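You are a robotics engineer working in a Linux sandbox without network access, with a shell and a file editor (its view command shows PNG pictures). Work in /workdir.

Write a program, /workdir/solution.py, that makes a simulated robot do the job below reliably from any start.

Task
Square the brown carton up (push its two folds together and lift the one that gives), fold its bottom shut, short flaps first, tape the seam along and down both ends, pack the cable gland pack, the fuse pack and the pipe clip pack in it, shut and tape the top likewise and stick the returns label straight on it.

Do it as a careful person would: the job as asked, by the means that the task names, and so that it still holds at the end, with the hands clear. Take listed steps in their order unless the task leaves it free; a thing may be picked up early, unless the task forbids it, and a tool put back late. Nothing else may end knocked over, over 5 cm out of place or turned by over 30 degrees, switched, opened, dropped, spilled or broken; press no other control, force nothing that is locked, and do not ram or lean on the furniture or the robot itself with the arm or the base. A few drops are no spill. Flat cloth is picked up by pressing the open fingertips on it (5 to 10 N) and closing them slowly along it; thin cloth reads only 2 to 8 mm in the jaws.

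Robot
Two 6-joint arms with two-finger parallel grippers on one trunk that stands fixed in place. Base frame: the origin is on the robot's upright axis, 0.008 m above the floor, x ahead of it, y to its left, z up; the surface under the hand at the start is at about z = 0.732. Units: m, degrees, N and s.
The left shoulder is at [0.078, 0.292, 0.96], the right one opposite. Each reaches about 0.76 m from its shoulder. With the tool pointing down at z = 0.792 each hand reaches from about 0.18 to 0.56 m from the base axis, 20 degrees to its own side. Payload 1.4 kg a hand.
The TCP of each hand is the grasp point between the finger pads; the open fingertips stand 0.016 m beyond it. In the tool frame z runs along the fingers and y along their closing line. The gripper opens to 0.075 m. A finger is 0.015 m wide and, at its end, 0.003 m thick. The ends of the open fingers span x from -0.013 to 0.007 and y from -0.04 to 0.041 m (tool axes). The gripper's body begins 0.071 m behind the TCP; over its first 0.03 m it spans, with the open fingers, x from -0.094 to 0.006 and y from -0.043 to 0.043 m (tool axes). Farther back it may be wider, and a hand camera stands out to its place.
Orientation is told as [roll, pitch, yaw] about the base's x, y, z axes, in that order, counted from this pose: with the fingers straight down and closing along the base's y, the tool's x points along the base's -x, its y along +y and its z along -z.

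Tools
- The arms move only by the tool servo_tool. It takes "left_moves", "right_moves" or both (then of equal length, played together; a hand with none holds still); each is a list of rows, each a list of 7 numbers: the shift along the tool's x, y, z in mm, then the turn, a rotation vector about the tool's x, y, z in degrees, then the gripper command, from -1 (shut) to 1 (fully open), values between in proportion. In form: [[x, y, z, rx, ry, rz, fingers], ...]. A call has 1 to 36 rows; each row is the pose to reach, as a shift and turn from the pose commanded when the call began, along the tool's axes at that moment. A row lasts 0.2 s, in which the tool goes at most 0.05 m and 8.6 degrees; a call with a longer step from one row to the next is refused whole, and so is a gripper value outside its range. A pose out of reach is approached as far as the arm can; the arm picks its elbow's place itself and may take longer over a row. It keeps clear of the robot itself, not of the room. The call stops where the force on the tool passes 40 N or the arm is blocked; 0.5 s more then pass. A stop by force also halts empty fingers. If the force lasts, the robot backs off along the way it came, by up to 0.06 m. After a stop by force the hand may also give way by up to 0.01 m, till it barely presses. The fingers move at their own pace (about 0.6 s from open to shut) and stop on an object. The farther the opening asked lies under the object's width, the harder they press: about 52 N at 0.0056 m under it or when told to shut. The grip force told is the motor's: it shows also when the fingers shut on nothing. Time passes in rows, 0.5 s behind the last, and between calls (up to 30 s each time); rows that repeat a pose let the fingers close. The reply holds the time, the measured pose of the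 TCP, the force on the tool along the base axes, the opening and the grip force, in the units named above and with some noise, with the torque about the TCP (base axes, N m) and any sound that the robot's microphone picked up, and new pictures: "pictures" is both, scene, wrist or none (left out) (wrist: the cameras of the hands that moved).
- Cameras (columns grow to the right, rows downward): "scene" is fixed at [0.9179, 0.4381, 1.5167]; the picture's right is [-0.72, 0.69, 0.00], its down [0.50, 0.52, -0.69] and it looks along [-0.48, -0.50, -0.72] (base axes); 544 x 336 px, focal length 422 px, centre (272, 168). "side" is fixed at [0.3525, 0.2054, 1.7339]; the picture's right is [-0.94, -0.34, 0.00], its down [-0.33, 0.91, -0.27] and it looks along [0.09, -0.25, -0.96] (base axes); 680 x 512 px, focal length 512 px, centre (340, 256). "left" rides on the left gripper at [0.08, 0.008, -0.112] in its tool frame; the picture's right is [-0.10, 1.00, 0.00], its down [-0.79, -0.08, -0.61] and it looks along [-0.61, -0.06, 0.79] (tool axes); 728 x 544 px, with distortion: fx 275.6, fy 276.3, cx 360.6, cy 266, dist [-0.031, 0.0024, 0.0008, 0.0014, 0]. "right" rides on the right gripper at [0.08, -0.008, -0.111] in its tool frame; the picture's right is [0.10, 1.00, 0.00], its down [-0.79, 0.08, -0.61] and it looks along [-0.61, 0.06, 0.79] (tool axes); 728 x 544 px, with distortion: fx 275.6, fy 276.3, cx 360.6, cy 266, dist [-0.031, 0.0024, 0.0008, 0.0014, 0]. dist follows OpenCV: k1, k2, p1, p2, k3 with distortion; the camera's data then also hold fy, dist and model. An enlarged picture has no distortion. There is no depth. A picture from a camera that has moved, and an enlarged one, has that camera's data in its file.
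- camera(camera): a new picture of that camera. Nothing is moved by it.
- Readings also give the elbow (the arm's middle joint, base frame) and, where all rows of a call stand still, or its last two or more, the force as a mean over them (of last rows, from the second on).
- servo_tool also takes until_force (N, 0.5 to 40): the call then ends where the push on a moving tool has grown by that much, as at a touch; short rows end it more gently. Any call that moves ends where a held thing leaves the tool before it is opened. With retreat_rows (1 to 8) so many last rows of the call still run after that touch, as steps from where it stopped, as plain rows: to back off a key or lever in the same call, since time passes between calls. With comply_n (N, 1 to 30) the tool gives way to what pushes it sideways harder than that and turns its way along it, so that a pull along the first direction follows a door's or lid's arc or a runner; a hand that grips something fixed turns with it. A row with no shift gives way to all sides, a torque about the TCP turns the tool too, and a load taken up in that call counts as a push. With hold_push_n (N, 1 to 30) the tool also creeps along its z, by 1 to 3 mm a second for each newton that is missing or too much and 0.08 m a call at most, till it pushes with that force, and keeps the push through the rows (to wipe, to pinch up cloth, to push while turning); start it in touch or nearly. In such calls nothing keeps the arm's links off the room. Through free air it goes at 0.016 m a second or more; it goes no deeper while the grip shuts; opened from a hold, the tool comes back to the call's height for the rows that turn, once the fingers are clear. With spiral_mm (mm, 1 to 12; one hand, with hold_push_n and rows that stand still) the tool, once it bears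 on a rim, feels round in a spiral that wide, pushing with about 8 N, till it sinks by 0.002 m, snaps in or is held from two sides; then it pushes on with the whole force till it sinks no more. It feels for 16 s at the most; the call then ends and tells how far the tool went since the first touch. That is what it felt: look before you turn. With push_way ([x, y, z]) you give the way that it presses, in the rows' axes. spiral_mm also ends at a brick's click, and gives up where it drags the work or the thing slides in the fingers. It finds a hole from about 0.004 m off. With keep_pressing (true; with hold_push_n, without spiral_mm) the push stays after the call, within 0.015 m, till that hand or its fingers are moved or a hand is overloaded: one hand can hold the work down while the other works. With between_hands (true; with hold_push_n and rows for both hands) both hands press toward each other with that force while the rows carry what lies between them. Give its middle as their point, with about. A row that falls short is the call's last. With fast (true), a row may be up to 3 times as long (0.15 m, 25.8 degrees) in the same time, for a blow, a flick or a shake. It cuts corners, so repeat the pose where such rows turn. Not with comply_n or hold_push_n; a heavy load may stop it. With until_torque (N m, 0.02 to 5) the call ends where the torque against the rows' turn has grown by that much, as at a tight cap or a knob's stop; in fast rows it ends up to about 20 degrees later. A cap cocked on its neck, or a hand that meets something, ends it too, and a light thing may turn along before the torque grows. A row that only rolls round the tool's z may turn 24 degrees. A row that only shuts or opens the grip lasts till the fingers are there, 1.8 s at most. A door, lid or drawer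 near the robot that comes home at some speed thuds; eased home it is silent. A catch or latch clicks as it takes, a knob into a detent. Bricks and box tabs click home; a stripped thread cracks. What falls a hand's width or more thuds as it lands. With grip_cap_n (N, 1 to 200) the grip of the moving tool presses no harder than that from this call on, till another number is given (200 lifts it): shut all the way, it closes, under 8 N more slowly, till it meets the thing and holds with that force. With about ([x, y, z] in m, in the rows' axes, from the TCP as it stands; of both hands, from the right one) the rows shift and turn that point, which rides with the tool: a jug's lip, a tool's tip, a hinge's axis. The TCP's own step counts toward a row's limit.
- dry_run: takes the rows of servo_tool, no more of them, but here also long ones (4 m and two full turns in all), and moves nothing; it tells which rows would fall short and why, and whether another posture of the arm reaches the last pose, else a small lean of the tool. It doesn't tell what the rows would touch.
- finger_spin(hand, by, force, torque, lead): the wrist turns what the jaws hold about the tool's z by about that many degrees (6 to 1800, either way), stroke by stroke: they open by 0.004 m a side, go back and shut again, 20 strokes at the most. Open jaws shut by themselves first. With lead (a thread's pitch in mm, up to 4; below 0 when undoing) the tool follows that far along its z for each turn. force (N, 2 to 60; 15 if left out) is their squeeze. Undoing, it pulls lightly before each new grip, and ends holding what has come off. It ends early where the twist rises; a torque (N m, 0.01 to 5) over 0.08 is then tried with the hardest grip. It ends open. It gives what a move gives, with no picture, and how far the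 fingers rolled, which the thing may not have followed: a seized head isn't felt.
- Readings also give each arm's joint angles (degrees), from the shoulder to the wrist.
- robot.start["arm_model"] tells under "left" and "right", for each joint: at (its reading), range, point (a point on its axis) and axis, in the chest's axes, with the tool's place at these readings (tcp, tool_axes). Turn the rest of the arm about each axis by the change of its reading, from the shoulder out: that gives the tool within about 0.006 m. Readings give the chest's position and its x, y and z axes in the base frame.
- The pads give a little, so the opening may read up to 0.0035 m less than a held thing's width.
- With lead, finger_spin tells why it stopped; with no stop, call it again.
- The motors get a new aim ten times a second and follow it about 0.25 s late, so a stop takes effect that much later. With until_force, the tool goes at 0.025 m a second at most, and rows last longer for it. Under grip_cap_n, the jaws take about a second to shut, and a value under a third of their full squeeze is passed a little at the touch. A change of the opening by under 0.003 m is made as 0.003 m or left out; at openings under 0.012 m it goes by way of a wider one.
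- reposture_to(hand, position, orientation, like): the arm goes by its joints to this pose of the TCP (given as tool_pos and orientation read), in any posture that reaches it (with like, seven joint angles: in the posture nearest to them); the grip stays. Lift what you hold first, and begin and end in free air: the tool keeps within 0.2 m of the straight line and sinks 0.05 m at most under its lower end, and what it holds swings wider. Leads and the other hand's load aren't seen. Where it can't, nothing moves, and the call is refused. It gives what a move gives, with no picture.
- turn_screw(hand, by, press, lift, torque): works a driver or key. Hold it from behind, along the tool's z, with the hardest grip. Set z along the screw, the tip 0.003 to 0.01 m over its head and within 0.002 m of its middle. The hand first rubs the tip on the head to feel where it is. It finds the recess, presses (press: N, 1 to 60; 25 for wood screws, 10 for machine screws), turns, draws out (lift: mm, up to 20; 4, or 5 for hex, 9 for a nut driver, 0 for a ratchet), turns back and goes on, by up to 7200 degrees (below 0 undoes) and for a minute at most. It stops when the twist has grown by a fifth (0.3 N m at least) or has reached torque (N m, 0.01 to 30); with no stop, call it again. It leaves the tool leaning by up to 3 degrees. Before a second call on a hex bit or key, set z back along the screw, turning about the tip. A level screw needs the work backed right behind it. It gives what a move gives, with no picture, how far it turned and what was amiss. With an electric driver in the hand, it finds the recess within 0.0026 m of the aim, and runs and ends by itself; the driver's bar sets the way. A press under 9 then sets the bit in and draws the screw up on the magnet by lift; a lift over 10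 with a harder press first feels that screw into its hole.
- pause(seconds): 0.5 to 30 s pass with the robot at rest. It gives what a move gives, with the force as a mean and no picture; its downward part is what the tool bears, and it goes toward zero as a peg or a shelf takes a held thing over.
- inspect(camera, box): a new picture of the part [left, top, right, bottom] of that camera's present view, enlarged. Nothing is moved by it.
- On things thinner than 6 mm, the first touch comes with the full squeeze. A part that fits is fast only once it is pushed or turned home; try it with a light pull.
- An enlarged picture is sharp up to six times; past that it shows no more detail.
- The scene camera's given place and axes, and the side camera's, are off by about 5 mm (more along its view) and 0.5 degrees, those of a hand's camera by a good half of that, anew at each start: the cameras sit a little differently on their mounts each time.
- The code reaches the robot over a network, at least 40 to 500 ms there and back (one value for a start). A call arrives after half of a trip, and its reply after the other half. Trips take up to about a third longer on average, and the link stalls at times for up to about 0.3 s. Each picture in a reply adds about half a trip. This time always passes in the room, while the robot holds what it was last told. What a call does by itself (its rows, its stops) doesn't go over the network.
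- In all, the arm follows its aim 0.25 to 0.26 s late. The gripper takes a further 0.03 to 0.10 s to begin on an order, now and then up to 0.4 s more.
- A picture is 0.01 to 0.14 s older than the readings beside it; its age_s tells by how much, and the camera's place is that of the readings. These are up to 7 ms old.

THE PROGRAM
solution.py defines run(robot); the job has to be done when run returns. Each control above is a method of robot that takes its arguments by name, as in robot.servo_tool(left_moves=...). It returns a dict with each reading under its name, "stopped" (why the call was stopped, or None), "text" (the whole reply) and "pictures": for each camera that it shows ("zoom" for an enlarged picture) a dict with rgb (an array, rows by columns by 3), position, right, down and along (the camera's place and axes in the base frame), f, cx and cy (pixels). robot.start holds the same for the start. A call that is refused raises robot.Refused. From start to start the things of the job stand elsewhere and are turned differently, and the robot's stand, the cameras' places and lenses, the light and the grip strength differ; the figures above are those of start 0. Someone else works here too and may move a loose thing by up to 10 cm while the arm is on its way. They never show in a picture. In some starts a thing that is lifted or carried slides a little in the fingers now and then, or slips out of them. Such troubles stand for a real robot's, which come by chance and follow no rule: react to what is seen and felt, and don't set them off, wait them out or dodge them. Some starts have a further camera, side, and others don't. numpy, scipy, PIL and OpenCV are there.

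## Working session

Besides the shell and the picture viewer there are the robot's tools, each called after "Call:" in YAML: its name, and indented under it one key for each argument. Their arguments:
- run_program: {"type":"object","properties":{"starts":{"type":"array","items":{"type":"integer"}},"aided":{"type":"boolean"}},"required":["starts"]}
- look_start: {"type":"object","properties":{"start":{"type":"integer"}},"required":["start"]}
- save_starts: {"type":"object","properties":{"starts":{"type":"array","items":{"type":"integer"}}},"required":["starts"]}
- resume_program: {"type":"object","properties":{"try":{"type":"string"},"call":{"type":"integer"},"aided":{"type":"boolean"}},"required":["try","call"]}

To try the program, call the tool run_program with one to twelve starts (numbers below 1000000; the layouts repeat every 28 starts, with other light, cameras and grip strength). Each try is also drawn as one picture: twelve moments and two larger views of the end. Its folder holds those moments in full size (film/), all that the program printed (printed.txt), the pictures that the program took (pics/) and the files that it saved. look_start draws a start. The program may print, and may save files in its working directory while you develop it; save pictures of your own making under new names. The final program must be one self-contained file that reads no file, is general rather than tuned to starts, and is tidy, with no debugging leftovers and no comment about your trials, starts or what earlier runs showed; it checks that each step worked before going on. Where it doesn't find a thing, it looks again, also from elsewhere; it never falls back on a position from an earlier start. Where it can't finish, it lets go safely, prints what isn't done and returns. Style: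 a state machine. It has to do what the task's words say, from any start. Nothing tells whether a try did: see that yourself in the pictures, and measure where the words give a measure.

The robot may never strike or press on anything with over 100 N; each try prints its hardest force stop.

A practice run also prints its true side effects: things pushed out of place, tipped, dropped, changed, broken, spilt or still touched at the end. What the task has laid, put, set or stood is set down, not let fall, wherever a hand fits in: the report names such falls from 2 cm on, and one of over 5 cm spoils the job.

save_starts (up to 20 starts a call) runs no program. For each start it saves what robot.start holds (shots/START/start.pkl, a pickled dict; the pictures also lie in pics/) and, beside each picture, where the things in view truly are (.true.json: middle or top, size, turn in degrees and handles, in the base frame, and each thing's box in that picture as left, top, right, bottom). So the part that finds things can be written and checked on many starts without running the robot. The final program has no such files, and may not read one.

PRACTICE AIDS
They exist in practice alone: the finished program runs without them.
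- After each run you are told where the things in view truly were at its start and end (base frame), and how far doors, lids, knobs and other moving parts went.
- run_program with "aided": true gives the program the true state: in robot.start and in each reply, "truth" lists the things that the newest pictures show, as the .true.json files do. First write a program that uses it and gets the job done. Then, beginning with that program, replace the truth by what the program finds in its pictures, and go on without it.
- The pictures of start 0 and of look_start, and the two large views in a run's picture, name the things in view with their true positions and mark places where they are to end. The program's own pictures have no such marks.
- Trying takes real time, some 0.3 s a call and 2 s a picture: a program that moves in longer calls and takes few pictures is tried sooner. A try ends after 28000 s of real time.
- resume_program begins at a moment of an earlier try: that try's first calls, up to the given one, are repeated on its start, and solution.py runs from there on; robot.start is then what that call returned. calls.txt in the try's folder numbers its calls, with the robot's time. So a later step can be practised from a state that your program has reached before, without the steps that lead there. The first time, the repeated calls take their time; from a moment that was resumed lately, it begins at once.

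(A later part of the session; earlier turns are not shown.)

Call:
run_program:
  starts: [511,512,513,514,515,516,517,518]
  aided: true

```text
start 511: the program ran to its end; ended at 1055 s after 753 calls; force stops 0; side effects: none; picture: runs/190_start511/film.png
truly, at the start (base frame, m): brown carton middle [0.401, -0.127, 0.735], turned -62.0 degrees; cable gland pack middle [0.374, 0.167, 0.754], turned 176.0 degrees; brown carton inside top [0.362, -0.148, 0.812], turned -62.0 degrees; fuse pack middle [0.369, 0.064, 0.744], turned -73.0 degrees; pipe clip pack middle [0.408, 0.316, 0.753], turned -126.0 degrees; returns label middle [0.578, 0.112, 0.809], turned -60.0 degrees; brown carton left bottom flap middle [0.31, -0.136, 0.742], turned to 0.0 degrees (shut 90.0, open 0.0); brown carton front bottom flap middle [0.323, -0.169, 0.735], turned to 0.0 degrees (shut 90.0, open 0.0); brown carton left wall middle [0.385, -0.096, 0.742], turned to 2.0 degrees (shut 90.0, open 0.0); brown carton back bottom flap middle [0.395, -0.301, 0.745], turned to 0.0 degrees (shut 90.0, open 0.0); brown carton back wall middle [0.473, -0.259, 0.745], turned to 178.0 degrees (shut 90.0, open 0.0); brown carton left top flap middle [0.459, -0.056, 0.742], turned to 0.0 degrees (shut 90.0, open 0.0); brown carton front top flap middle [0.48, -0.085, 0.735], turned to 0.0 degrees (shut 90.0, open 0.0); brown carton right bottom flap middle [0.415, -0.33, 0.738], turned to -0.0 degrees (shut 90.0, open 0.0); brown carton right wall middle [0.49, -0.29, 0.738], turned to 2.0 degrees (shut 90.0, open 0.0); brown carton back top flap middle [0.551, -0.216, 0.745], turned to 0.0 degrees (shut 90.0, open 0.0)
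truly, at the end (base frame, m): brown carton middle [0.492, -0.045, 0.786], turned -43.0 degrees; cable gland pack middle [0.498, -0.099, 0.761], turned 129.0 degrees; brown carton inside top [0.44, -0.101, 0.741], turned -43.0 degrees; fuse pack middle [0.481, -0.137, 0.79], turned -42.0 degrees; pipe clip pack middle [0.446, -0.152, 0.76], turned 142.0 degrees; returns label middle [0.467, -0.083, 0.839], turned -133.0 degrees; brown carton back top flap middle [0.417, -0.133, 0.837], turned to 90.2 degrees (shut 90.0, open 0.0); brown carton back wall middle [0.391, -0.161, 0.786], turned to 92.1 degrees (shut 90.0, open 0.0); brown carton right top flap middle [0.494, -0.154, 0.833], turned to 90.0 degrees (shut 90.0, open 0.0); brown carton left top flap middle [0.388, -0.052, 0.833], turned to 90.0 degrees (shut 90.0, open 0.0); brown carton front top flap middle [0.466, -0.073, 0.837], turned to 90.3 degrees (shut 90.0, open 0.0); brown carton right wall middle [0.523, -0.18, 0.786], turned to 87.9 degrees (shut 90.0, open 0.0); brown carton back bottom flap middle [0.417, -0.133, 0.735], turned to 90.0 degrees (shut 90.0, open 0.0); brown carton left wall middle [0.36, -0.027, 0.786], turned to 87.9 degrees (shut 90.0, open 0.0); brown carton left bottom flap middle [0.388, -0.052, 0.739], turned to 89.7 degrees (shut 90.0, open 0.0); brown carton front bottom flap middle [0.466, -0.073, 0.735], turned to 90.0 degrees (shut 90.0, open 0.0)
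truly, parts that move: brown carton left bottom flap turns from 90 (shut) to 0 (open) degrees: 0 at the start, 0 to 115.3 on the way, 89.7 at the end; brown carton front bottom flap turns from 90 (shut) to 0 (open) degrees: 0 at the start, -4.2 to 90.3 on the way, 90 at the end; brown carton left wall turns from 90 (shut) to 0 (open) degrees: 2 at the start, 2 to 135 on the way, 87.9 at the end; brown carton back bottom flap turns from 90 (shut) to 0 (open) degrees: 0 at the start, -8.6 to 90.3 on the way, 90 at the end; brown carton back wall turns from 90 (shut) to 0 (open) degrees: 178 at the start, 45 to 178 on the way, 92.1 at the end; brown carton left top flap turns from 90 (shut) to 0 (open) degrees: 0 at the start, 0 to 113.7 on the way, 90 at the end; brown carton front top flap turns from 90 (shut) to 0 (open) degrees: 0 at the start, -9.8 to 90.3 on the way, 90.3 at the end; brown carton right bottom flap turns from 90 (shut) to 0 (open) degrees: -0 at the start, -0 to 114.5 on the way, 89.7 at the end

start 512: the program ran to its end; ended at 1151 s after 757 calls; force stops 0; side effects: none; picture: runs/190_start512/film.png
truly, at the start (base frame, m): brown carton middle [0.317, -0.051, 0.746], turned -118.0 degrees; cable gland pack middle [0.399, 0.15, 0.764], turned -131.0 degrees; brown carton inside top [0.278, -0.031, 0.822], turned -118.0 degrees; fuse pack middle [0.568, 0.184, 0.754], turned 9.0 degrees; pipe clip pack middle [0.551, 0.062, 0.763], turned -115.0 degrees; returns label middle [0.646, -0.006, 0.819], turned -126.0 degrees; brown carton left wall middle [0.333, -0.02, 0.752], turned to 2.0 degrees (shut 90.0, open 0.0); brown carton front top flap middle [0.396, -0.092, 0.746], turned to 0.0 degrees (shut 90.0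, open 0.0); brown carton left top flap middle [0.409, -0.059, 0.752], turned to 0.0 degrees (shut 90.0, open 0.0); brown carton back wall middle [0.248, -0.184, 0.755], turned to 178.0 degrees (shut 90.0, open 0.0); brown carton left bottom flap middle [0.258, 0.019, 0.752], turned to 0.0 degrees (shut 90.0, open 0.0); brown carton front bottom flap middle [0.238, -0.01, 0.746], turned to 0.0 degrees (shut 90.0, open 0.0); brown carton back top flap middle [0.326, -0.225, 0.755], turned to 0.0 degrees (shut 90.0, open 0.0); brown carton back bottom flap middle [0.169, -0.143, 0.755], turned to 0.0 degrees (shut 90.0, open 0.0); label feeder middle [0.667, -0.021, 0.781], turned -126.0 degrees; leaflet middle [0.613, -0.362, 0.877], turned -116.0 degrees
truly, at the end (base frame, m): brown carton middle [0.469, -0.045, 0.796], turned -45.0 degrees; cable gland pack middle [0.469, -0.099, 0.771], turned 133.0 degrees; brown carton inside top [0.415, -0.1, 0.752], turned -45.0 degrees; fuse pack middle [0.452, -0.134, 0.8], turned -46.0 degrees; pipe clip pack middle [0.425, -0.154, 0.77], turned 139.0 degrees; returns label middle [0.438, -0.081, 0.849], turned -135.0 degrees; brown carton back top flap middle [0.39, -0.13, 0.847], turned to 90.2 degrees (shut 90.0, open 0.0); brown carton back wall middle [0.364, -0.158, 0.796], turned to 91.7 degrees (shut 90.0, open 0.0); brown carton right top flap middle [0.468, -0.154, 0.843], turned to 90.0 degrees (shut 90.0, open 0.0); brown carton left top flap middle [0.364, -0.049, 0.843], turned to 90.0 degrees (shut 90.0, open 0.0); brown carton front top flap middle [0.442, -0.073, 0.847], turned to 90.3 degrees (shut 90.0, open 0.0); brown carton right wall middle [0.496, -0.18, 0.796], turned to 88.3 degrees (shut 90.0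, open 0.0); brown carton back bottom flap middle [0.39, -0.13, 0.746], turned to 90.0 degrees (shut 90.0, open 0.0); brown carton left wall middle [0.337, -0.023, 0.796], turned to 88.3 degrees (shut 90.0, open 0.0); leaflet middle [0.613, -0.362, 0.877], turned -116.0 degrees; brown carton left bottom flap middle [0.364, -0.049, 0.749], turned to 89.7 degrees (shut 90.0, open 0.0)
truly, parts that move: brown carton left wall turns from 90 (shut) to 0 (open) degrees: 2 at the start, 2 to 135 on the way, 88.3 at the end; brown carton front top flap turns from 90 (shut) to 0 (open) degrees: 0 at the start, -7.5 to 90.3 on the way, 90.3 at the end; brown carton left top flap turns from 90 (shut) to 0 (open) degrees: 0 at the start, 0 to 116.3 on the way, 90 at the end; brown carton back wall turns from 90 (shut) to 0 (open) degrees: 178 at the start, 45 to 178 on the way, 91.7 at the end; brown carton left bottom flap turns from 90 (shut) to 0 (open) degrees: 0 at the start, 0 to 114.8 on the way, 89.7 at the end; brown carton front bottom flap turns from 90 (shut) to 0 (open) degrees: 0 at the start, -1.6 to 90.3 on the way, 90 at the end; brown carton back top flap turns from 90 (shut) to 0 (open) degrees: 0 at the start, -0.4 to 90.3 on the way, 90.2 at the end; brown carton back bottom flap turns from 90 (shut) to 0 (open) degrees: 0 at the start, -12.9 to 90.3 on the way, 90 at the end

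start 513: the program ran to its end; ended at 1155 s after 702 calls; force stops 0; side effects: none; picture: runs/190_start513/film.png
truly, at the start (base frame, m): brown carton middle [0.472, 0.092, 0.734], turned -62.0 degrees; cable gland pack middle [0.348, 0.263, 0.752], turned 104.0 degrees; brown carton inside top [0.433, 0.071, 0.811], turned -62.0 degrees; fuse pack middle [0.453, 0.469, 0.742], turned -151.0 degrees; pipe clip pack middle [0.34, 0.417, 0.751], turned 29.0 degrees; returns label middle [0.636, 0.27, 0.807], turned -52.0 degrees; brown carton left bottom flap middle [0.381, 0.083, 0.741], turned to 0.0 degrees (shut 90.0, open 0.0); brown carton front bottom flap middle [0.394, 0.05, 0.734], turned to 0.0 degrees (shut 90.0, open 0.0); brown carton left wall middle [0.455, 0.123, 0.741], turned to 2.0 degrees (shut 90.0, open 0.0); brown carton back bottom flap middle [0.466, -0.082, 0.743], turned to 0.0 degrees (shut 90.0, open 0.0); brown carton right bottom flap middle [0.486, -0.111, 0.737], turned to -0.0 degrees (shut 90.0, open 0.0); brown carton back wall middle [0.544, -0.039, 0.743], turned to 178.0 degrees (shut 90.0, open 0.0); brown carton left top flap middle [0.53, 0.164, 0.741], turned to 0.0 degrees (shut 90.0, open 0.0); brown carton right wall middle [0.561, -0.07, 0.737], turned to 2.0 degrees (shut 90.0, open 0.0); brown carton front top flap middle [0.55, 0.135, 0.734], turned to 0.0 degrees (shut 90.0, open 0.0); brown carton back top flap middle [0.622, 0.003, 0.743], turned to 0.0 degrees (shut 90.0, open 0.0)
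truly, at the end (base frame, m): brown carton middle [0.511, -0.013, 0.785], turned -42.0 degrees; cable gland pack middle [0.526, -0.076, 0.759], turned 133.0 degrees; brown carton inside top [0.459, -0.07, 0.74], turned -42.0 degrees; fuse pack middle [0.497, -0.103, 0.789], turned 137.0 degrees; pipe clip pack middle [0.472, -0.126, 0.758], turned -40.0 degrees; returns label middle [0.484, -0.046, 0.837], turned -132.0 degrees; brown carton back top flap middle [0.437, -0.102, 0.835], turned to 90.2 degrees (shut 90.0, open 0.0); brown carton back wall middle [0.411, -0.13, 0.785], turned to 92.0 degrees (shut 90.0, open 0.0); brown carton right top flap middle [0.515, -0.122, 0.831], turned to 90.0 degrees (shut 90.0, open 0.0); brown carton left top flap middle [0.407, -0.021, 0.831], turned to 90.0 degrees (shut 90.0, open 0.0); brown carton front top flap middle [0.485, -0.041, 0.835], turned to 90.3 degrees (shut 90.0, open 0.0); brown carton right wall middle [0.544, -0.147, 0.785], turned to 88.0 degrees (shut 90.0, open 0.0); brown carton back bottom flap middle [0.437, -0.102, 0.734], turned to 90.0 degrees (shut 90.0, open 0.0); brown carton left wall middle [0.378, 0.004, 0.785], turned to 88.0 degrees (shut 90.0, open 0.0); brown carton left bottom flap middle [0.407, -0.021, 0.738], turned to 89.7 degrees (shut 90.0, open 0.0); brown carton front bottom flap middle [0.485, -0.041, 0.734], turned to 90.0 degrees (shut 90.0, open 0.0)
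truly, parts that move: brown carton left bottom flap turns from 90 (shut) to 0 (open) degrees: 0 at the start, 0 to 117.5 on the way, 89.7 at the end; brown carton front bottom flap turns from 90 (shut) to 0 (open) degrees: 0 at the start, -1.9 to 90.3 on the way, 90 at the end; brown carton left wall turns from 90 (shut) to 0 (open) degrees: 2 at the start, 2 to 135 on the way, 88 at the end; brown carton back bottom flap turns from 90 (shut) to 0 (open) degrees: 0 at the start, -8.5 to 90.3 on the way, 90 at the end; brown carton right bottom flap turns from 90 (shut) to 0 (open) degrees: -0 at the start, -0 to 112.7 on the way, 89.7 at the end; brown carton back wall turns from 90 (shut) to 0 (open) degrees: 178 at the start, 45 to 178 on the way, 92 at the end; brown carton left top flap turns from 90 (shut) to 0 (open) degrees: 0 at the start, 0 to 119.6 on the way, 90 at the end; brown carton right wall turns from 90 (shut) to 0 (open) degrees: 2 at the start, 2 to 135 on the way, 88 at the end

start 514: the program ran to its end; ended at 1055 s after 733 calls; force stops 0; side effects: none; picture: runs/190_start514/film.png
truly, at the start (base frame, m): brown carton middle [0.444, -0.12, 0.735], turned -86.0 degrees; cable gland pack middle [0.333, 0.091, 0.753], turned 113.0 degrees; brown carton inside top [0.4, -0.123, 0.811], turned -86.0 degrees; fuse pack middle [0.453, 0.118, 0.743], turned 115.0 degrees; pipe clip pack middle [0.399, 0.318, 0.752], turned 142.0 degrees; returns label middle [0.566, 0.1, 0.808], turned -72.0 degrees; brown carton front bottom flap middle [0.355, -0.126, 0.735], turned to 0.0 degrees (shut 90.0, open 0.0); brown carton left bottom flap middle [0.357, -0.09, 0.741], turned to 0.0 degrees (shut 90.0, open 0.0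); brown carton left wall middle [0.442, -0.085, 0.741], turned to 2.0 degrees (shut 90.0, open 0.0); brown carton back bottom flap middle [0.366, -0.275, 0.744], turned to 0.0 degrees (shut 90.0, open 0.0); brown carton back wall middle [0.454, -0.269, 0.744], turned to 178.0 degrees (shut 90.0, open 0.0); brown carton left top flap middle [0.526, -0.079, 0.741], turned to 0.0 degrees (shut 90.0, open 0.0); brown carton front top flap middle [0.533, -0.114, 0.735], turned to 0.0 degrees (shut 90.0, open 0.0); brown carton back top flap middle [0.543, -0.263, 0.744], turned to 0.0 degrees (shut 90.0, open 0.0); label feeder middle [0.59, 0.108, 0.77], turned -72.0 degrees
truly, at the end (base frame, m): brown carton middle [0.491, -0.037, 0.785], turned -43.0 degrees; cable gland pack middle [0.501, -0.095, 0.76], turned 131.0 degrees; brown carton inside top [0.439, -0.094, 0.741], turned -43.0 degrees; fuse pack middle [0.48, -0.127, 0.789], turned 136.0 degrees; pipe clip pack middle [0.45, -0.146, 0.759], turned 137.0 degrees; returns label middle [0.471, -0.076, 0.839], turned -130.0 degrees; brown carton back top flap middle [0.417, -0.126, 0.836], turned to 90.2 degrees (shut 90.0, open 0.0); brown carton back wall middle [0.391, -0.154, 0.785], turned to 92.0 degrees (shut 90.0, open 0.0); brown carton right top flap middle [0.495, -0.146, 0.832], turned to 90.0 degrees (shut 90.0, open 0.0); brown carton left top flap middle [0.388, -0.045, 0.832], turned to 90.0 degrees (shut 90.0, open 0.0); brown carton front top flap middle [0.466, -0.065, 0.836], turned to 90.3 degrees (shut 90.0, open 0.0); brown carton right wall middle [0.523, -0.171, 0.785], turned to 88.0 degrees (shut 90.0, open 0.0); brown carton back bottom flap middle [0.417, -0.126, 0.735], turned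 to 90.0 degrees (shut 90.0, open 0.0); brown carton left wall middle [0.359, -0.02, 0.785], turned to 88.0 degrees (shut 90.0, open 0.0); brown carton left bottom flap middle [0.388, -0.045, 0.738], turned to 89.7 degrees (shut 90.0, open 0.0); brown carton front bottom flap middle [0.466, -0.065, 0.735], turned to 90.0 degrees (shut 90.0, open 0.0)
truly, parts that move: brown carton front bottom flap turns from 90 (shut) to 0 (open) degrees: 0 at the start, -3.5 to 90.3 on the way, 90 at the end; brown carton left bottom flap turns from 90 (shut) to 0 (open) degrees: 0 at the start, 0 to 115.5 on the way, 89.7 at the end; brown carton left wall turns from 90 (shut) to 0 (open) degrees: 2 at the start, 2 to 135 on the way, 88 at the end; brown carton back bottom flap turns from 90 (shut) to 0 (open) degrees: 0 at the start, -8.3 to 90.3 on the way, 90 at the end; brown carton back wall turns from 90 (shut) to 0 (open) degrees: 178 at the start, 45 to 178 on the way, 92 at the end; brown carton left top flap turns from 90 (shut) to 0 (open) degrees: 0 at the start, 0 to 113.9 on the way, 90 at the end; brown carton front top flap turns from 90 (shut) to 0 (open) degrees: 0 at the start, -7.1 to 90.3 on the way, 90.3 at the end; brown carton back top flap turns from 90 (shut) to 0 (open) degrees: 0 at the start, -0.6 to 90.3 on the way, 90.2 at the end

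start 515: the program ran to its end; ended at 919 s after 690 calls; force stops 0; side effects: none; picture: runs/190_start515/film.png
truly, at the start (base frame, m): brown carton middle [0.489, -0.015, 0.743], turned -92.0 degrees; cable gland pack middle [0.418, 0.203, 0.761], turned 3.0 degrees; brown carton inside top [0.444, -0.014, 0.82], turned -92.0 degrees; fuse pack middle [0.545, 0.378, 0.751], turned -25.0 degrees; pipe clip pack middle [0.405, 0.321, 0.76], turned 40.0 degrees; returns label middle [0.631, 0.227, 0.816], turned -91.0 degrees; brown carton front bottom flap middle [0.4, -0.012, 0.743], turned to 0.0 degrees (shut 90.0, open 0.0); brown carton left bottom flap middle [0.405, 0.022, 0.749], turned to 0.0 degrees (shut 90.0, open 0.0); brown carton back bottom flap middle [0.395, -0.162, 0.752], turned to 0.0 degrees (shut 90.0, open 0.0); brown carton left wall middle [0.49, 0.02, 0.749], turned to 2.0 degrees (shut 90.0, open 0.0); brown carton back wall middle [0.484, -0.165, 0.752], turned to 178.0 degrees (shut 90.0, open 0.0); label feeder middle [0.657, 0.227, 0.779], turned -91.0 degrees; brown carton left top flap middle [0.575, 0.017, 0.749], turned to 0.0 degrees (shut 90.0, open 0.0); brown carton front top flap middle [0.578, -0.018, 0.743], turned to 0.0 degrees (shut 90.0, open 0.0); brown carton back top flap middle [0.573, -0.168, 0.752], turned to 0.0 degrees (shut 90.0, open 0.0)
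truly, at the end (base frame, m): brown carton middle [0.493, -0.033, 0.794], turned -44.0 degrees; cable gland pack middle [0.503, -0.094, 0.768], turned -51.0 degrees; brown carton inside top [0.44, -0.089, 0.749], turned -44.0 degrees; fuse pack middle [0.481, -0.127, 0.798], turned -47.0 degrees; pipe clip pack middle [0.452, -0.143, 0.767], turned -45.0 degrees; returns label middle [0.469, -0.072, 0.846], turned -135.0 degrees; brown carton back top flap middle [0.417, -0.12, 0.844], turned to 90.2 degrees (shut 90.0, open 0.0); brown carton back wall middle [0.391, -0.148, 0.794], turned to 92.1 degrees (shut 90.0, open 0.0); brown carton right top flap middle [0.494, -0.142, 0.84], turned to 90.0 degrees (shut 90.0, open 0.0); brown carton left top flap middle [0.389, -0.039, 0.84], turned to 90.0 degrees (shut 90.0, open 0.0); brown carton front top flap middle [0.467, -0.061, 0.844], turned to 90.3 degrees (shut 90.0, open 0.0); brown carton right wall middle [0.523, -0.168, 0.794], turned to 87.9 degrees (shut 90.0, open 0.0); blue tape gun middle [0.482, -0.438, 0.77], turned 6.0 degrees; brown carton back bottom flap middle [0.417, -0.12, 0.743], turned to 90.0 degrees (shut 90.0, open 0.0); brown carton left wall middle [0.361, -0.013, 0.794], turned to 87.9 degrees (shut 90.0, open 0.0); brown carton left bottom flap middle [0.389, -0.039, 0.747], turned to 89.7 degrees (shut 90.0, open 0.0)
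truly, parts that move: brown carton front bottom flap turns from 90 (shut) to 0 (open) degrees: 0 at the start, -2.1 to 90.3 on the way, 90 at the end; brown carton left bottom flap turns from 90 (shut) to 0 (open) degrees: 0 at the start, 0 to 110.9 on the way, 89.7 at the end; brown carton back bottom flap turns from 90 (shut) to 0 (open) degrees: 0 at the start, -7.7 to 90.3 on the way, 90 at the end; brown carton left wall turns from 90 (shut) to 0 (open) degrees: 2 at the start, 2 to 135 on the way, 87.9 at the end; brown carton back wall turns from 90 (shut) to 0 (open) degrees: 178 at the start, 45 to 178 on the way, 92.1 at the end; brown carton left top flap turns from 90 (shut) to 0 (open) degrees: 0 at the start, 0 to 115.2 on the way, 90 at the end; brown carton front top flap turns from 90 (shut) to 0 (open) degrees: 0 at the start, -8.9 to 90.3 on the way, 90.3 at the end; brown carton back top flap turns from 90 (shut) to 0 (open) degrees: 0 at the start, -0.6 to 90.3 on the way, 90.2 at the end

start 516: the program ran to its end; ended at 1041 s after 720 calls; force stops 0; side effects: none; picture: runs/190_start516/film.png
truly, at the start (base frame, m): brown carton middle [0.357, -0.014, 0.737], turned -67.0 degrees; cable gland pack middle [0.298, 0.248, 0.756], turned 95.0 degrees; brown carton inside top [0.316, -0.031, 0.814], turned -67.0 degrees; fuse pack middle [0.416, 0.208, 0.746], turned -52.0 degrees; pipe clip pack middle [0.425, 0.462, 0.755], turned -160.0 degrees; returns label middle [0.526, 0.287, 0.811], turned -100.0 degrees; brown carton left bottom flap middle [0.265, -0.015, 0.744], turned to 0.0 degrees (shut 90.0, open 0.0); brown carton front bottom flap middle [0.275, -0.049, 0.737], turned to 0.0 degrees (shut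 90.0, open 0.0); brown carton left wall middle [0.343, 0.018, 0.744], turned to 2.0 degrees (shut 90.0, open 0.0); brown carton left top flap middle [0.422, 0.051, 0.744], turned to 0.0 degrees (shut 90.0, open 0.0); brown carton back bottom flap middle [0.333, -0.187, 0.747], turned to 0.0 degrees (shut 90.0, open 0.0); brown carton front top flap middle [0.439, 0.02, 0.737], turned to 0.0 degrees (shut 90.0, open 0.0); brown carton back wall middle [0.415, -0.153, 0.747], turned to 178.0 degrees (shut 90.0, open 0.0); brown carton back top flap middle [0.497, -0.118, 0.747], turned to 0.0 degrees (shut 90.0, open 0.0); label feeder middle [0.552, 0.283, 0.773], turned -100.0 degrees
truly, at the end (base frame, m): brown carton middle [0.483, -0.034, 0.788], turned -43.0 degrees; cable gland pack middle [0.491, -0.095, 0.763], turned 134.0 degrees; brown carton inside top [0.431, -0.09, 0.743], turned -43.0 degrees; fuse pack middle [0.469, -0.125, 0.792], turned -43.0 degrees; pipe clip pack middle [0.443, -0.145, 0.762], turned 139.0 degrees; returns label middle [0.453, -0.069, 0.841], turned -133.0 degrees; brown carton back top flap middle [0.409, -0.122, 0.839], turned to 90.2 degrees (shut 90.0, open 0.0); brown carton back wall middle [0.383, -0.15, 0.788], turned to 92.0 degrees (shut 90.0, open 0.0); brown carton right top flap middle [0.486, -0.143, 0.835], turned to 90.0 degrees (shut 90.0, open 0.0); brown carton left top flap middle [0.38, -0.041, 0.835], turned to 90.0 degrees (shut 90.0, open 0.0); brown carton front top flap middle [0.457, -0.062, 0.839], turned to 90.3 degrees (shut 90.0, open 0.0); brown carton right wall middle [0.515, -0.168, 0.788], turned to 88.0 degrees (shut 90.0, open 0.0); label feeder middle [0.552, 0.283, 0.773], turned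 -100.0 degrees; brown carton back bottom flap middle [0.409, -0.122, 0.737], turned to 90.0 degrees (shut 90.0, open 0.0); brown carton left wall middle [0.351, -0.016, 0.788], turned to 88.0 degrees (shut 90.0, open 0.0); brown carton left bottom flap middle [0.38, -0.041, 0.741], turned to 89.7 degrees (shut 90.0, open 0.0)
truly, parts that move: brown carton left bottom flap turns from 90 (shut) to 0 (open) degrees: 0 at the start, 0 to 116 on the way, 89.7 at the end; brown carton front bottom flap turns from 90 (shut) to 0 (open) degrees: 0 at the start, -3.6 to 90.3 on the way, 90 at the end; brown carton left wall turns from 90 (shut) to 0 (open) degrees: 2 at the start, 2 to 135 on the way, 88 at the end; brown carton left top flap turns from 90 (shut) to 0 (open) degrees: 0 at the start, 0 to 118 on the way, 90 at the end; brown carton back bottom flap turns from 90 (shut) to 0 (open) degrees: 0 at the start, -8.3 to 90.3 on the way, 90 at the end; brown carton front top flap turns from 90 (shut) to 0 (open) degrees: 0 at the start, -9.5 to 90.3 on the way, 90.3 at the end; brown carton back wall turns from 90 (shut) to 0 (open) degrees: 178 at the start, 45 to 178 on the way, 92 at the end; brown carton back top flap turns from 90 (shut) to 0 (open) degrees: 0 at the start, -0.3 to 90.3 on the way, 90.2 at the end

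start 517: the program ran to its end; ended at 1087 s after 740 calls; force stops 0; side effects: none; picture: runs/190_start517/film.png
truly, at the start (base frame, m): brown carton middle [0.429, -0.075, 0.738], turned -61.0 degrees; cable gland pack middle [0.307, 0.175, 0.756], turned 91.0 degrees; brown carton inside top [0.39, -0.096, 0.814], turned -61.0 degrees; fuse pack middle [0.428, 0.125, 0.746], turned -146.0 degrees; pipe clip pack middle [0.431, 0.262, 0.755], turned -95.0 degrees; returns label middle [0.575, 0.196, 0.811], turned -78.0 degrees; brown carton left bottom flap middle [0.338, -0.085, 0.744], turned to 0.0 degrees (shut 90.0, open 0.0); brown carton front bottom flap middle [0.352, -0.118, 0.738], turned to 0.0 degrees (shut 90.0, open 0.0); brown carton left wall middle [0.412, -0.044, 0.744], turned to 2.0 degrees (shut 90.0, open 0.0); brown carton back bottom flap middle [0.424, -0.249, 0.747], turned to 0.0 degrees (shut 90.0, open 0.0); brown carton left top flap middle [0.487, -0.003, 0.744], turned to 0.0 degrees (shut 90.0, open 0.0); brown carton front top flap middle [0.507, -0.032, 0.738], turned to 0.0 degrees (shut 90.0, open 0.0); brown carton back wall middle [0.502, -0.206, 0.747], turned to 178.0 degrees (shut 90.0, open 0.0); brown carton back top flap middle [0.58, -0.163, 0.747], turned to 0.0 degrees (shut 90.0, open 0.0); label feeder middle [0.601, 0.201, 0.773], turned -78.0 degrees
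truly, at the end (base frame, m): brown carton middle [0.491, -0.036, 0.788], turned -45.0 degrees; cable gland pack middle [0.496, -0.088, 0.763], turned 129.0 degrees; brown carton inside top [0.437, -0.09, 0.744], turned -45.0 degrees; fuse pack middle [0.474, -0.126, 0.792], turned 133.0 degrees; pipe clip pack middle [0.448, -0.145, 0.762], turned 137.0 degrees; returns label middle [0.462, -0.069, 0.841], turned -136.0 degrees; brown carton back top flap middle [0.414, -0.122, 0.839], turned to 90.2 degrees (shut 90.0, open 0.0); brown carton back wall middle [0.387, -0.149, 0.788], turned to 92.2 degrees (shut 90.0, open 0.0); brown carton right top flap middle [0.491, -0.145, 0.835], turned to 90.0 degrees (shut 90.0, open 0.0); brown carton left top flap middle [0.387, -0.04, 0.835], turned to 90.0 degrees (shut 90.0, open 0.0); brown carton front top flap middle [0.464, -0.063, 0.839], turned to 90.3 degrees (shut 90.0, open 0.0); brown carton right wall middle [0.519, -0.171, 0.788], turned to 87.8 degrees (shut 90.0, open 0.0); brown carton back bottom flap middle [0.414, -0.122, 0.738], turned to 90.0 degrees (shut 90.0, open 0.0); brown carton left wall middle [0.359, -0.014, 0.788], turned to 87.8 degrees (shut 90.0, open 0.0); brown carton left bottom flap middle [0.387, -0.04, 0.741], turned to 89.7 degrees (shut 90.0, open 0.0); label feeder middle [0.601, 0.201, 0.773], turned -78.0 degrees
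truly, parts that move: brown carton left bottom flap turns from 90 (shut) to 0 (open) degrees: 0 at the start, 0 to 116.1 on the way, 89.7 at the end; brown carton front bottom flap turns from 90 (shut) to 0 (open) degrees: 0 at the start, -4.5 to 90.3 on the way, 90 at the end; brown carton left wall turns from 90 (shut) to 0 (open) degrees: 2 at the start, 2 to 135 on the way, 87.8 at the end; brown carton back bottom flap turns from 90 (shut) to 0 (open) degrees: 0 at the start, -8.1 to 90.3 on the way, 90 at the end; brown carton left top flap turns from 90 (shut) to 0 (open) degrees: 0 at the start, 0 to 118 on the way, 90 at the end; brown carton front top flap turns from 90 (shut) to 0 (open) degrees: 0 at the start, -7.9 to 90.3 on the way, 90.3 at the end; brown carton back wall turns from 90 (shut) to 0 (open) degrees: 178 at the start, 45 to 178 on the way, 92.2 at the end; brown carton back top flap turns from 90 (shut) to 0 (open) degrees: 0 at the start, -0.2 to 90.3 on the way, 90.2 at the end

start 518: the program ran to its end; ended at 1562 s after 972 calls; force stops 0; side effects: pk gun on the floor; picture: runs/190_start518/film.png
truly, at the start (base frame, m): brown carton middle [0.459, -0.199, 0.744], turned -82.0 degrees; cable gland pack middle [0.522, 0.021, 0.762], turned 158.0 degrees; brown carton inside top [0.415, -0.205, 0.82], turned -82.0 degrees; fuse pack middle [0.447, 0.171, 0.752], turned -37.0 degrees; pipe clip pack middle [0.401, 0.007, 0.761], turned -131.0 degrees; returns label middle [0.607, 0.17, 0.817], turned -98.0 degrees; brown carton left bottom flap middle [0.37, -0.175, 0.75], turned to 0.0 degrees (shut 90.0, open 0.0); brown carton front bottom flap middle [0.371, -0.21, 0.744], turned to 0.0 degrees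 (shut 90.0, open 0.0); brown carton left wall middle [0.454, -0.164, 0.75], turned to 2.0 degrees (shut 90.0, open 0.0); brown carton back bottom flap middle [0.39, -0.359, 0.753], turned to 0.0 degrees (shut 90.0, open 0.0); brown carton left top flap middle [0.538, -0.153, 0.75], turned to 0.0 degrees (shut 90.0, open 0.0); brown carton right bottom flap middle [0.399, -0.393, 0.746], turned to -0.0 degrees (shut 90.0, open 0.0); brown carton back wall middle [0.478, -0.347, 0.753], turned to 178.0 degrees (shut 90.0, open 0.0); brown carton front top flap middle [0.547, -0.187, 0.744], turned to 0.0 degrees (shut 90.0, open 0.0); brown carton right wall middle [0.483, -0.382, 0.746], turned to 2.0 degrees (shut 90.0, open 0.0); brown carton back top flap middle [0.567, -0.336, 0.753], turned to 0.0 degrees (shut 90.0, open 0.0)
truly, at the end (base frame, m): brown carton middle [0.503, -0.029, 0.794], turned -41.0 degrees; cable gland pack middle [0.511, -0.083, 0.769], turned 136.0 degrees; brown carton inside top [0.453, -0.087, 0.75], turned -41.0 degrees; fuse pack middle [0.491, -0.122, 0.798], turned -41.0 degrees; pipe clip pack middle [0.466, -0.142, 0.768], turned -39.0 degrees; returns label middle [0.607, 0.17, 0.817], turned -98.0 degrees; brown carton back top flap middle [0.431, -0.12, 0.845], turned to 90.2 degrees (shut 90.0, open 0.0); brown carton back wall middle [0.406, -0.149, 0.794], turned to 92.2 degrees (shut 90.0, open 0.0); brown carton left top flap middle [0.4, -0.04, 0.841], turned to 90.0 degrees (shut 90.0, open 0.0); brown carton right top flap middle [0.509, -0.139, 0.841], turned to 90.0 degrees (shut 90.0, open 0.0); brown carton front top flap middle [0.478, -0.058, 0.845], turned to 90.3 degrees (shut 90.0, open 0.0); brown carton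 left wall middle [0.37, -0.016, 0.794], turned to 87.8 degrees (shut 90.0, open 0.0); brown carton back bottom flap middle [0.431, -0.12, 0.744], turned to 90.0 degrees (shut 90.0, open 0.0); brown carton right wall middle [0.539, -0.163, 0.794], turned to 87.8 degrees (shut 90.0, open 0.0); brown carton left bottom flap middle [0.4, -0.04, 0.747], turned to 89.7 degrees (shut 90.0, open 0.0); brown carton front bottom flap middle [0.478, -0.058, 0.744], turned to 90.0 degrees (shut 90.0, open 0.0)
truly, parts that move: brown carton left bottom flap turns from 90 (shut) to 0 (open) degrees: 0 at the start, 0 to 111.8 on the way, 89.7 at the end; brown carton front bottom flap turns from 90 (shut) to 0 (open) degrees: 0 at the start, -3.4 to 90.3 on the way, 90 at the end; brown carton left wall turns from 90 (shut) to 0 (open) degrees: 2 at the start, 2 to 135 on the way, 87.8 at the end; brown carton back bottom flap turns from 90 (shut) to 0 (open) degrees: 0 at the start, -7.9 to 90.3 on the way, 90 at the end; brown carton left top flap turns from 90 (shut) to 0 (open) degrees: 0 at the start, 0 to 114.6 on the way, 90 at the end; brown carton right bottom flap turns from 90 (shut) to 0 (open) degrees: -0 at the start, -0 to 111.8 on the way, 89.7 at the end; brown carton back wall turns from 90 (shut) to 0 (open) degrees: 178 at the start, 45 to 178 on the way, 92.2 at the end; brown carton front top flap turns from 90 (shut) to 0 (open) degrees: 0 at the start, -8.7 to 90.3 on the way, 90.3 at the end
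```

```bash
cd /workdir && ./sm 190 8
```

```text
511: END in check_label@743 753 1454s (0 events)
512: END in check_label@747 757 1577s (0 events)
513: END in check_label@692 702 1530s (0 events)
514: END in check_label@723 733 1450s (0 events)
515: END in check_label@680 690 1296s (0 events)
516: turn_gun@117 !STOP 126 row 7 (right hand): the held thing left the tool | !SETBACK 127 an arm has been stopped [turn_gun, put, travel, go, move, play, play] | END in check_label@710 720 1426s (2 events)
517: square@91 !reach 119 right [-13.  53.  51.  89.  37. -28.] | stow_pack@410 !STOP 429 row 4 (left hand): the held thing left the tool | END in check_label@730 740 1481s (2 events)
518: finish_tape@638 !SETBACK 668 the tape has torn on the way [finish_tape] | finish_tape@734 !SETBACK 764 the tape has torn on the way [finish_tape] | return_gun@874 !SHORT 892 right  1 (row 1: the arm cant take that pose from this posture; short by 0.0 m and 3.0 degrees) | !SETBACK 893 an arm has fallen short [return_gun, put, release, grip, go, move, play, play] | return_gun@902 !SOUND 903 [thud, thud] | !SETBACK 921 the tape gun is not to be seen [return_gun, fetch, aim_at, sight, seek] | !RECOVER 938 Setback(the tape gun is not to be seen) [come_away, come_away, set_right, seek] | !RECOVER 955 Setback(the tape gun is not to be seen) [come_away, come_away, set_right, seek] | END in return_gun@902 972 2092s (9 events)
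```

```bash
cd /workdir && W=170 S='s/ # .*//' ./lg 190_518 858 910 | head -90; grep -n "def return_gun" -A22 job*.py | cut -c1-170; grep -n "def park_gun" -A16 job*.py | cut -c1-170;  grep -n "def turn_gun" -A24 job*.py | cut -c1-170
```

```text
  858 travel l 304,300,1023 e -3,-0,1 F -0,0,-1 g 0
  859 roll r 336,4,802 e 1,-2,-0 F -1,-0,1 g 22
!SOUND 860 ['snap']
  860 finish_tape r 251,78,801 e -1,0,-1 F -0,-0,-0 g 22
= 860 park_gun 1868s wall 88 bbf=90 btf=90 fbf=90 ftf=90 lbf=90 ltf=90 rtf=90 @454,-89,794 y-41 t90
  862 travel r 551,-416,800 e 1,-1,3 F 0,-0,-0 g 22
~ 863 hold ('-9,0,-9', '0,0,0', '427,-483,795') ('433,-479,791', 4)
  864 put r 551,-414,787 e 1,2,2 F -1,-1,0 g 22
  865 settle r 552,-416,787 e 2,-0,2 F -1,-1,-0 g 22
  866 settle r 549,-415,787 e -1,1,2 F -0,-0,-1 g 22
  867 settle r 550,-414,787 e -0,1,2 F 1,0,-1 g 22
  868 put r 554,-414,785 e 4,1,13 F 1,-0,-2 g 22
  869 release r 400,-542,759 e 4,1,1 F -1,-0,-2 g 22
  870 grip r 394,-542,757 e -3,1,-1 F -0,-0,-1 g 50
  871 release r 382,-558,819 e -2,1,-3 F -1,-1,2 g 50
~ 874 tape gun True 3 share 0.80 ('446,-465', 51) ('431,-489,771', 51.0)
= 874 return_gun 1894s wall 88 btf=90 ftf=90 ltf=90 rbf=90 rtf=90 @454,-89,794 y-41 t90
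  875 travel r 386,-563,797 e -3,2,-1 F 0,1,-2 g 50
~ 879 tape gun True 3 share 0.77 ('446,-463', 51) ('431,-489,771', 51.0)
  880 travel r 394,-559,788 e -1,-0,-2 F 0,0,-1 g 50
  881 fetch r 415,-536,751 e 0,-2,-0 F 1,1,-1 g 50
  882 settle r 414,-532,751 e -1,2,-1 F 0,1,-1 g 50
  883 grip r 414,-532,751 e -1,1,-1 F 0,1,-1 g 22
  884 fetch r 554,-412,791 e -1,4,1 F -0,-0,-0 g 22
~ 885 hold ('0,0,0', '0,0,0', '423,-490,790') ('430,-485,787', 0)
  886 travel r 724,-689,804 e 2,-5,6 F 1,-0,-1 g 22
~ 887 hold ('0,0,0', '0,0,0', '576,-656,801') ('580,-649,794', 2)
  888 put r 724,-688,793 e 2,-4,8 F 1,-0,-1 g 22
  889 settle r 722,-685,786 e -0,-1,1 F 1,-0,-1 g 22
  890 put r 726,-688,785 e 4,-4,13 F 1,-0,-1 g 22
  891 release r 543,-678,759 e 4,-5,1 F -2,1,0 g 22
!SHORT 892 right  1 (row 1: the arm can't take that pose from this posture; short by 0.0 m and 3.0 degrees)
!SETBACK 893 an arm has fallen short ['return_gun:2581', 'put:2031', 'release:2122', 'grip:482', 'go:456', 'move:403', 'play:2930', 'play:445']
return_gun: an arm has fallen short
  894 come_away l 304,300,1023 e -3,-0,1 F 0,0,-1 g 0 | r 543,-680,759 e -0,-0,-0 F 0,0,-0 g 50
  895 travel l 304,300,1023 e -3,-0,1 F 0,0,-1 g 0
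  896 retrace r 543,-680,759 e -0,-0,-0 F 0,0,-0 g 50
  897 retrace r 535,-671,752 e -4,3,-6 F -1,1,1 g 50
  898 retrace r 540,-675,752 e 1,-2,2 F 0,0,-1 g 50
  899 retrace r 537,-671,759 e -3,2,-5 F -0,-0,1 g 50
  900 retrace r 536,-671,759 e -3,2,-5 F -0,0,1 g 50
  901 retrace r 537,-672,772 e -2,1,-4 F -1,0,2 g 50
  902 travel r 295,-302,1017 e -12,-2,-5 F 1,0,2 g 22
= 902 return_gun 1936s wall 88 bbf=90 btf=90 ftf=90 ltf=90 rbf=90 rtf=90 @454,-89,794 y-41 t90
!SOUND 903 ['thud, thud']
  903 travel r 392,-567,799 e 2,-4,2 F 1,-0,-1 g 50
~ 907 tape gun False 3 share 0.00 False ('336,-280,999', 0.0)
  908 travel r 362,-543,906 e 1,-3,-0 F 0,0,-0 g 0
~ 909 tape gun False 1 share 0.00 False ('336,-280,999', 0.0)
  910 travel r 393,-360,961 e -4,1,-1 F 1,-1,0 g 0
job3.py:131:    def return_gun(self):
job3.py-132-        gun = self.room.gun
job3.py-133-        self.put(self.right, gun, self.fetch(self.right, gun, lambda: plan_return(self.right, gun, self.home, self.obstacles(gun))))
job3.py-134-        distance, angle = apart(*(T @ pose(gun.middle) for T in (gun.T, self.home)))
job3.py-135-        if distance > 0.04 or angle > 25:
job3.py-136-            return self.return_gun
job3.py-137-        self.done.add('put the tape gun back')
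job3.py-138-        return self.take_label
job3.py:126:    def park_gun(self):
job3.py-127-        if self.room.gun.held is not None:
job3.py-128-            self.put(self.right, self.room.gun, self.park)
job3.py-129-        return self.return_gun if self.carton.upper_end() == 'top' else self.turn_over
job3.py-130-
job3.py-131-    def return_gun(self):
job3.py-132-        gun = self.room.gun
job3.py-133-        self.put(self.right, gun, self.fetch(self.right, gun, lambda: plan_return(self.right, gun, self.home, self.obstacles(gun))))
job3.py-134-        distance, angle = apart(*(T @ pose(gun.middle) for T in (gun.T, self.home)))
job3.py-135-        if distance > 0.04 or angle > 25:
job3.py-136-            return self.return_gun
job3.py-137-        self.done.add('put the tape gun back')
job3.py-138-        return self.take_label
job3.py:6:    def turn_gun(self):
job3.py-7-        """The wrist cannot take the gun in the working hold as it lies, so it is first laid down turned."""
job3.py-8-        gun = self.room.gun
job3.py-9-        self.park = self.fetch(self.right, gun, lambda: plan_park(self.right, self.room, self.work))
job3.py-10-        self.home = gun.T if self.home is None else self.home
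job3.py-11-        self.put(self.right, gun, self.park)
job3.py-12-        return self.fold_short_flaps
job3.py-13-
job3.py-14-    def take_gun(self):
job3.py-15-        gun, holds = self.room.gun, Holds(WORKING_HOLD[None], WORKING_HOLD[None], 0)
job3.py-16-
job3.py-17-        def planner():
job3.py-18-            return plan_carry(self.right, gun, holds, gun.T[None], self.obstacles(gun))
job3.py-19-
job3.py-20-        self.centre((1, 3))
job3.py-21-        try:
job3.py-22-            planner()
job3.py-23-        except Setback:
job3.py-24-            self.turn_gun()
job3.py-25-        self.fetch(self.right, gun, planner)
job3.py-26-        return self.cover
job3.py-27-
job3.py-28-    def cover(self):
job3.py-29-        """The left hand shuts both long flaps and stays on them."""
job3.py-30-        body, arm, gun, B = self.body, self.left, self.room.gun, self.locate((1, 3))
```

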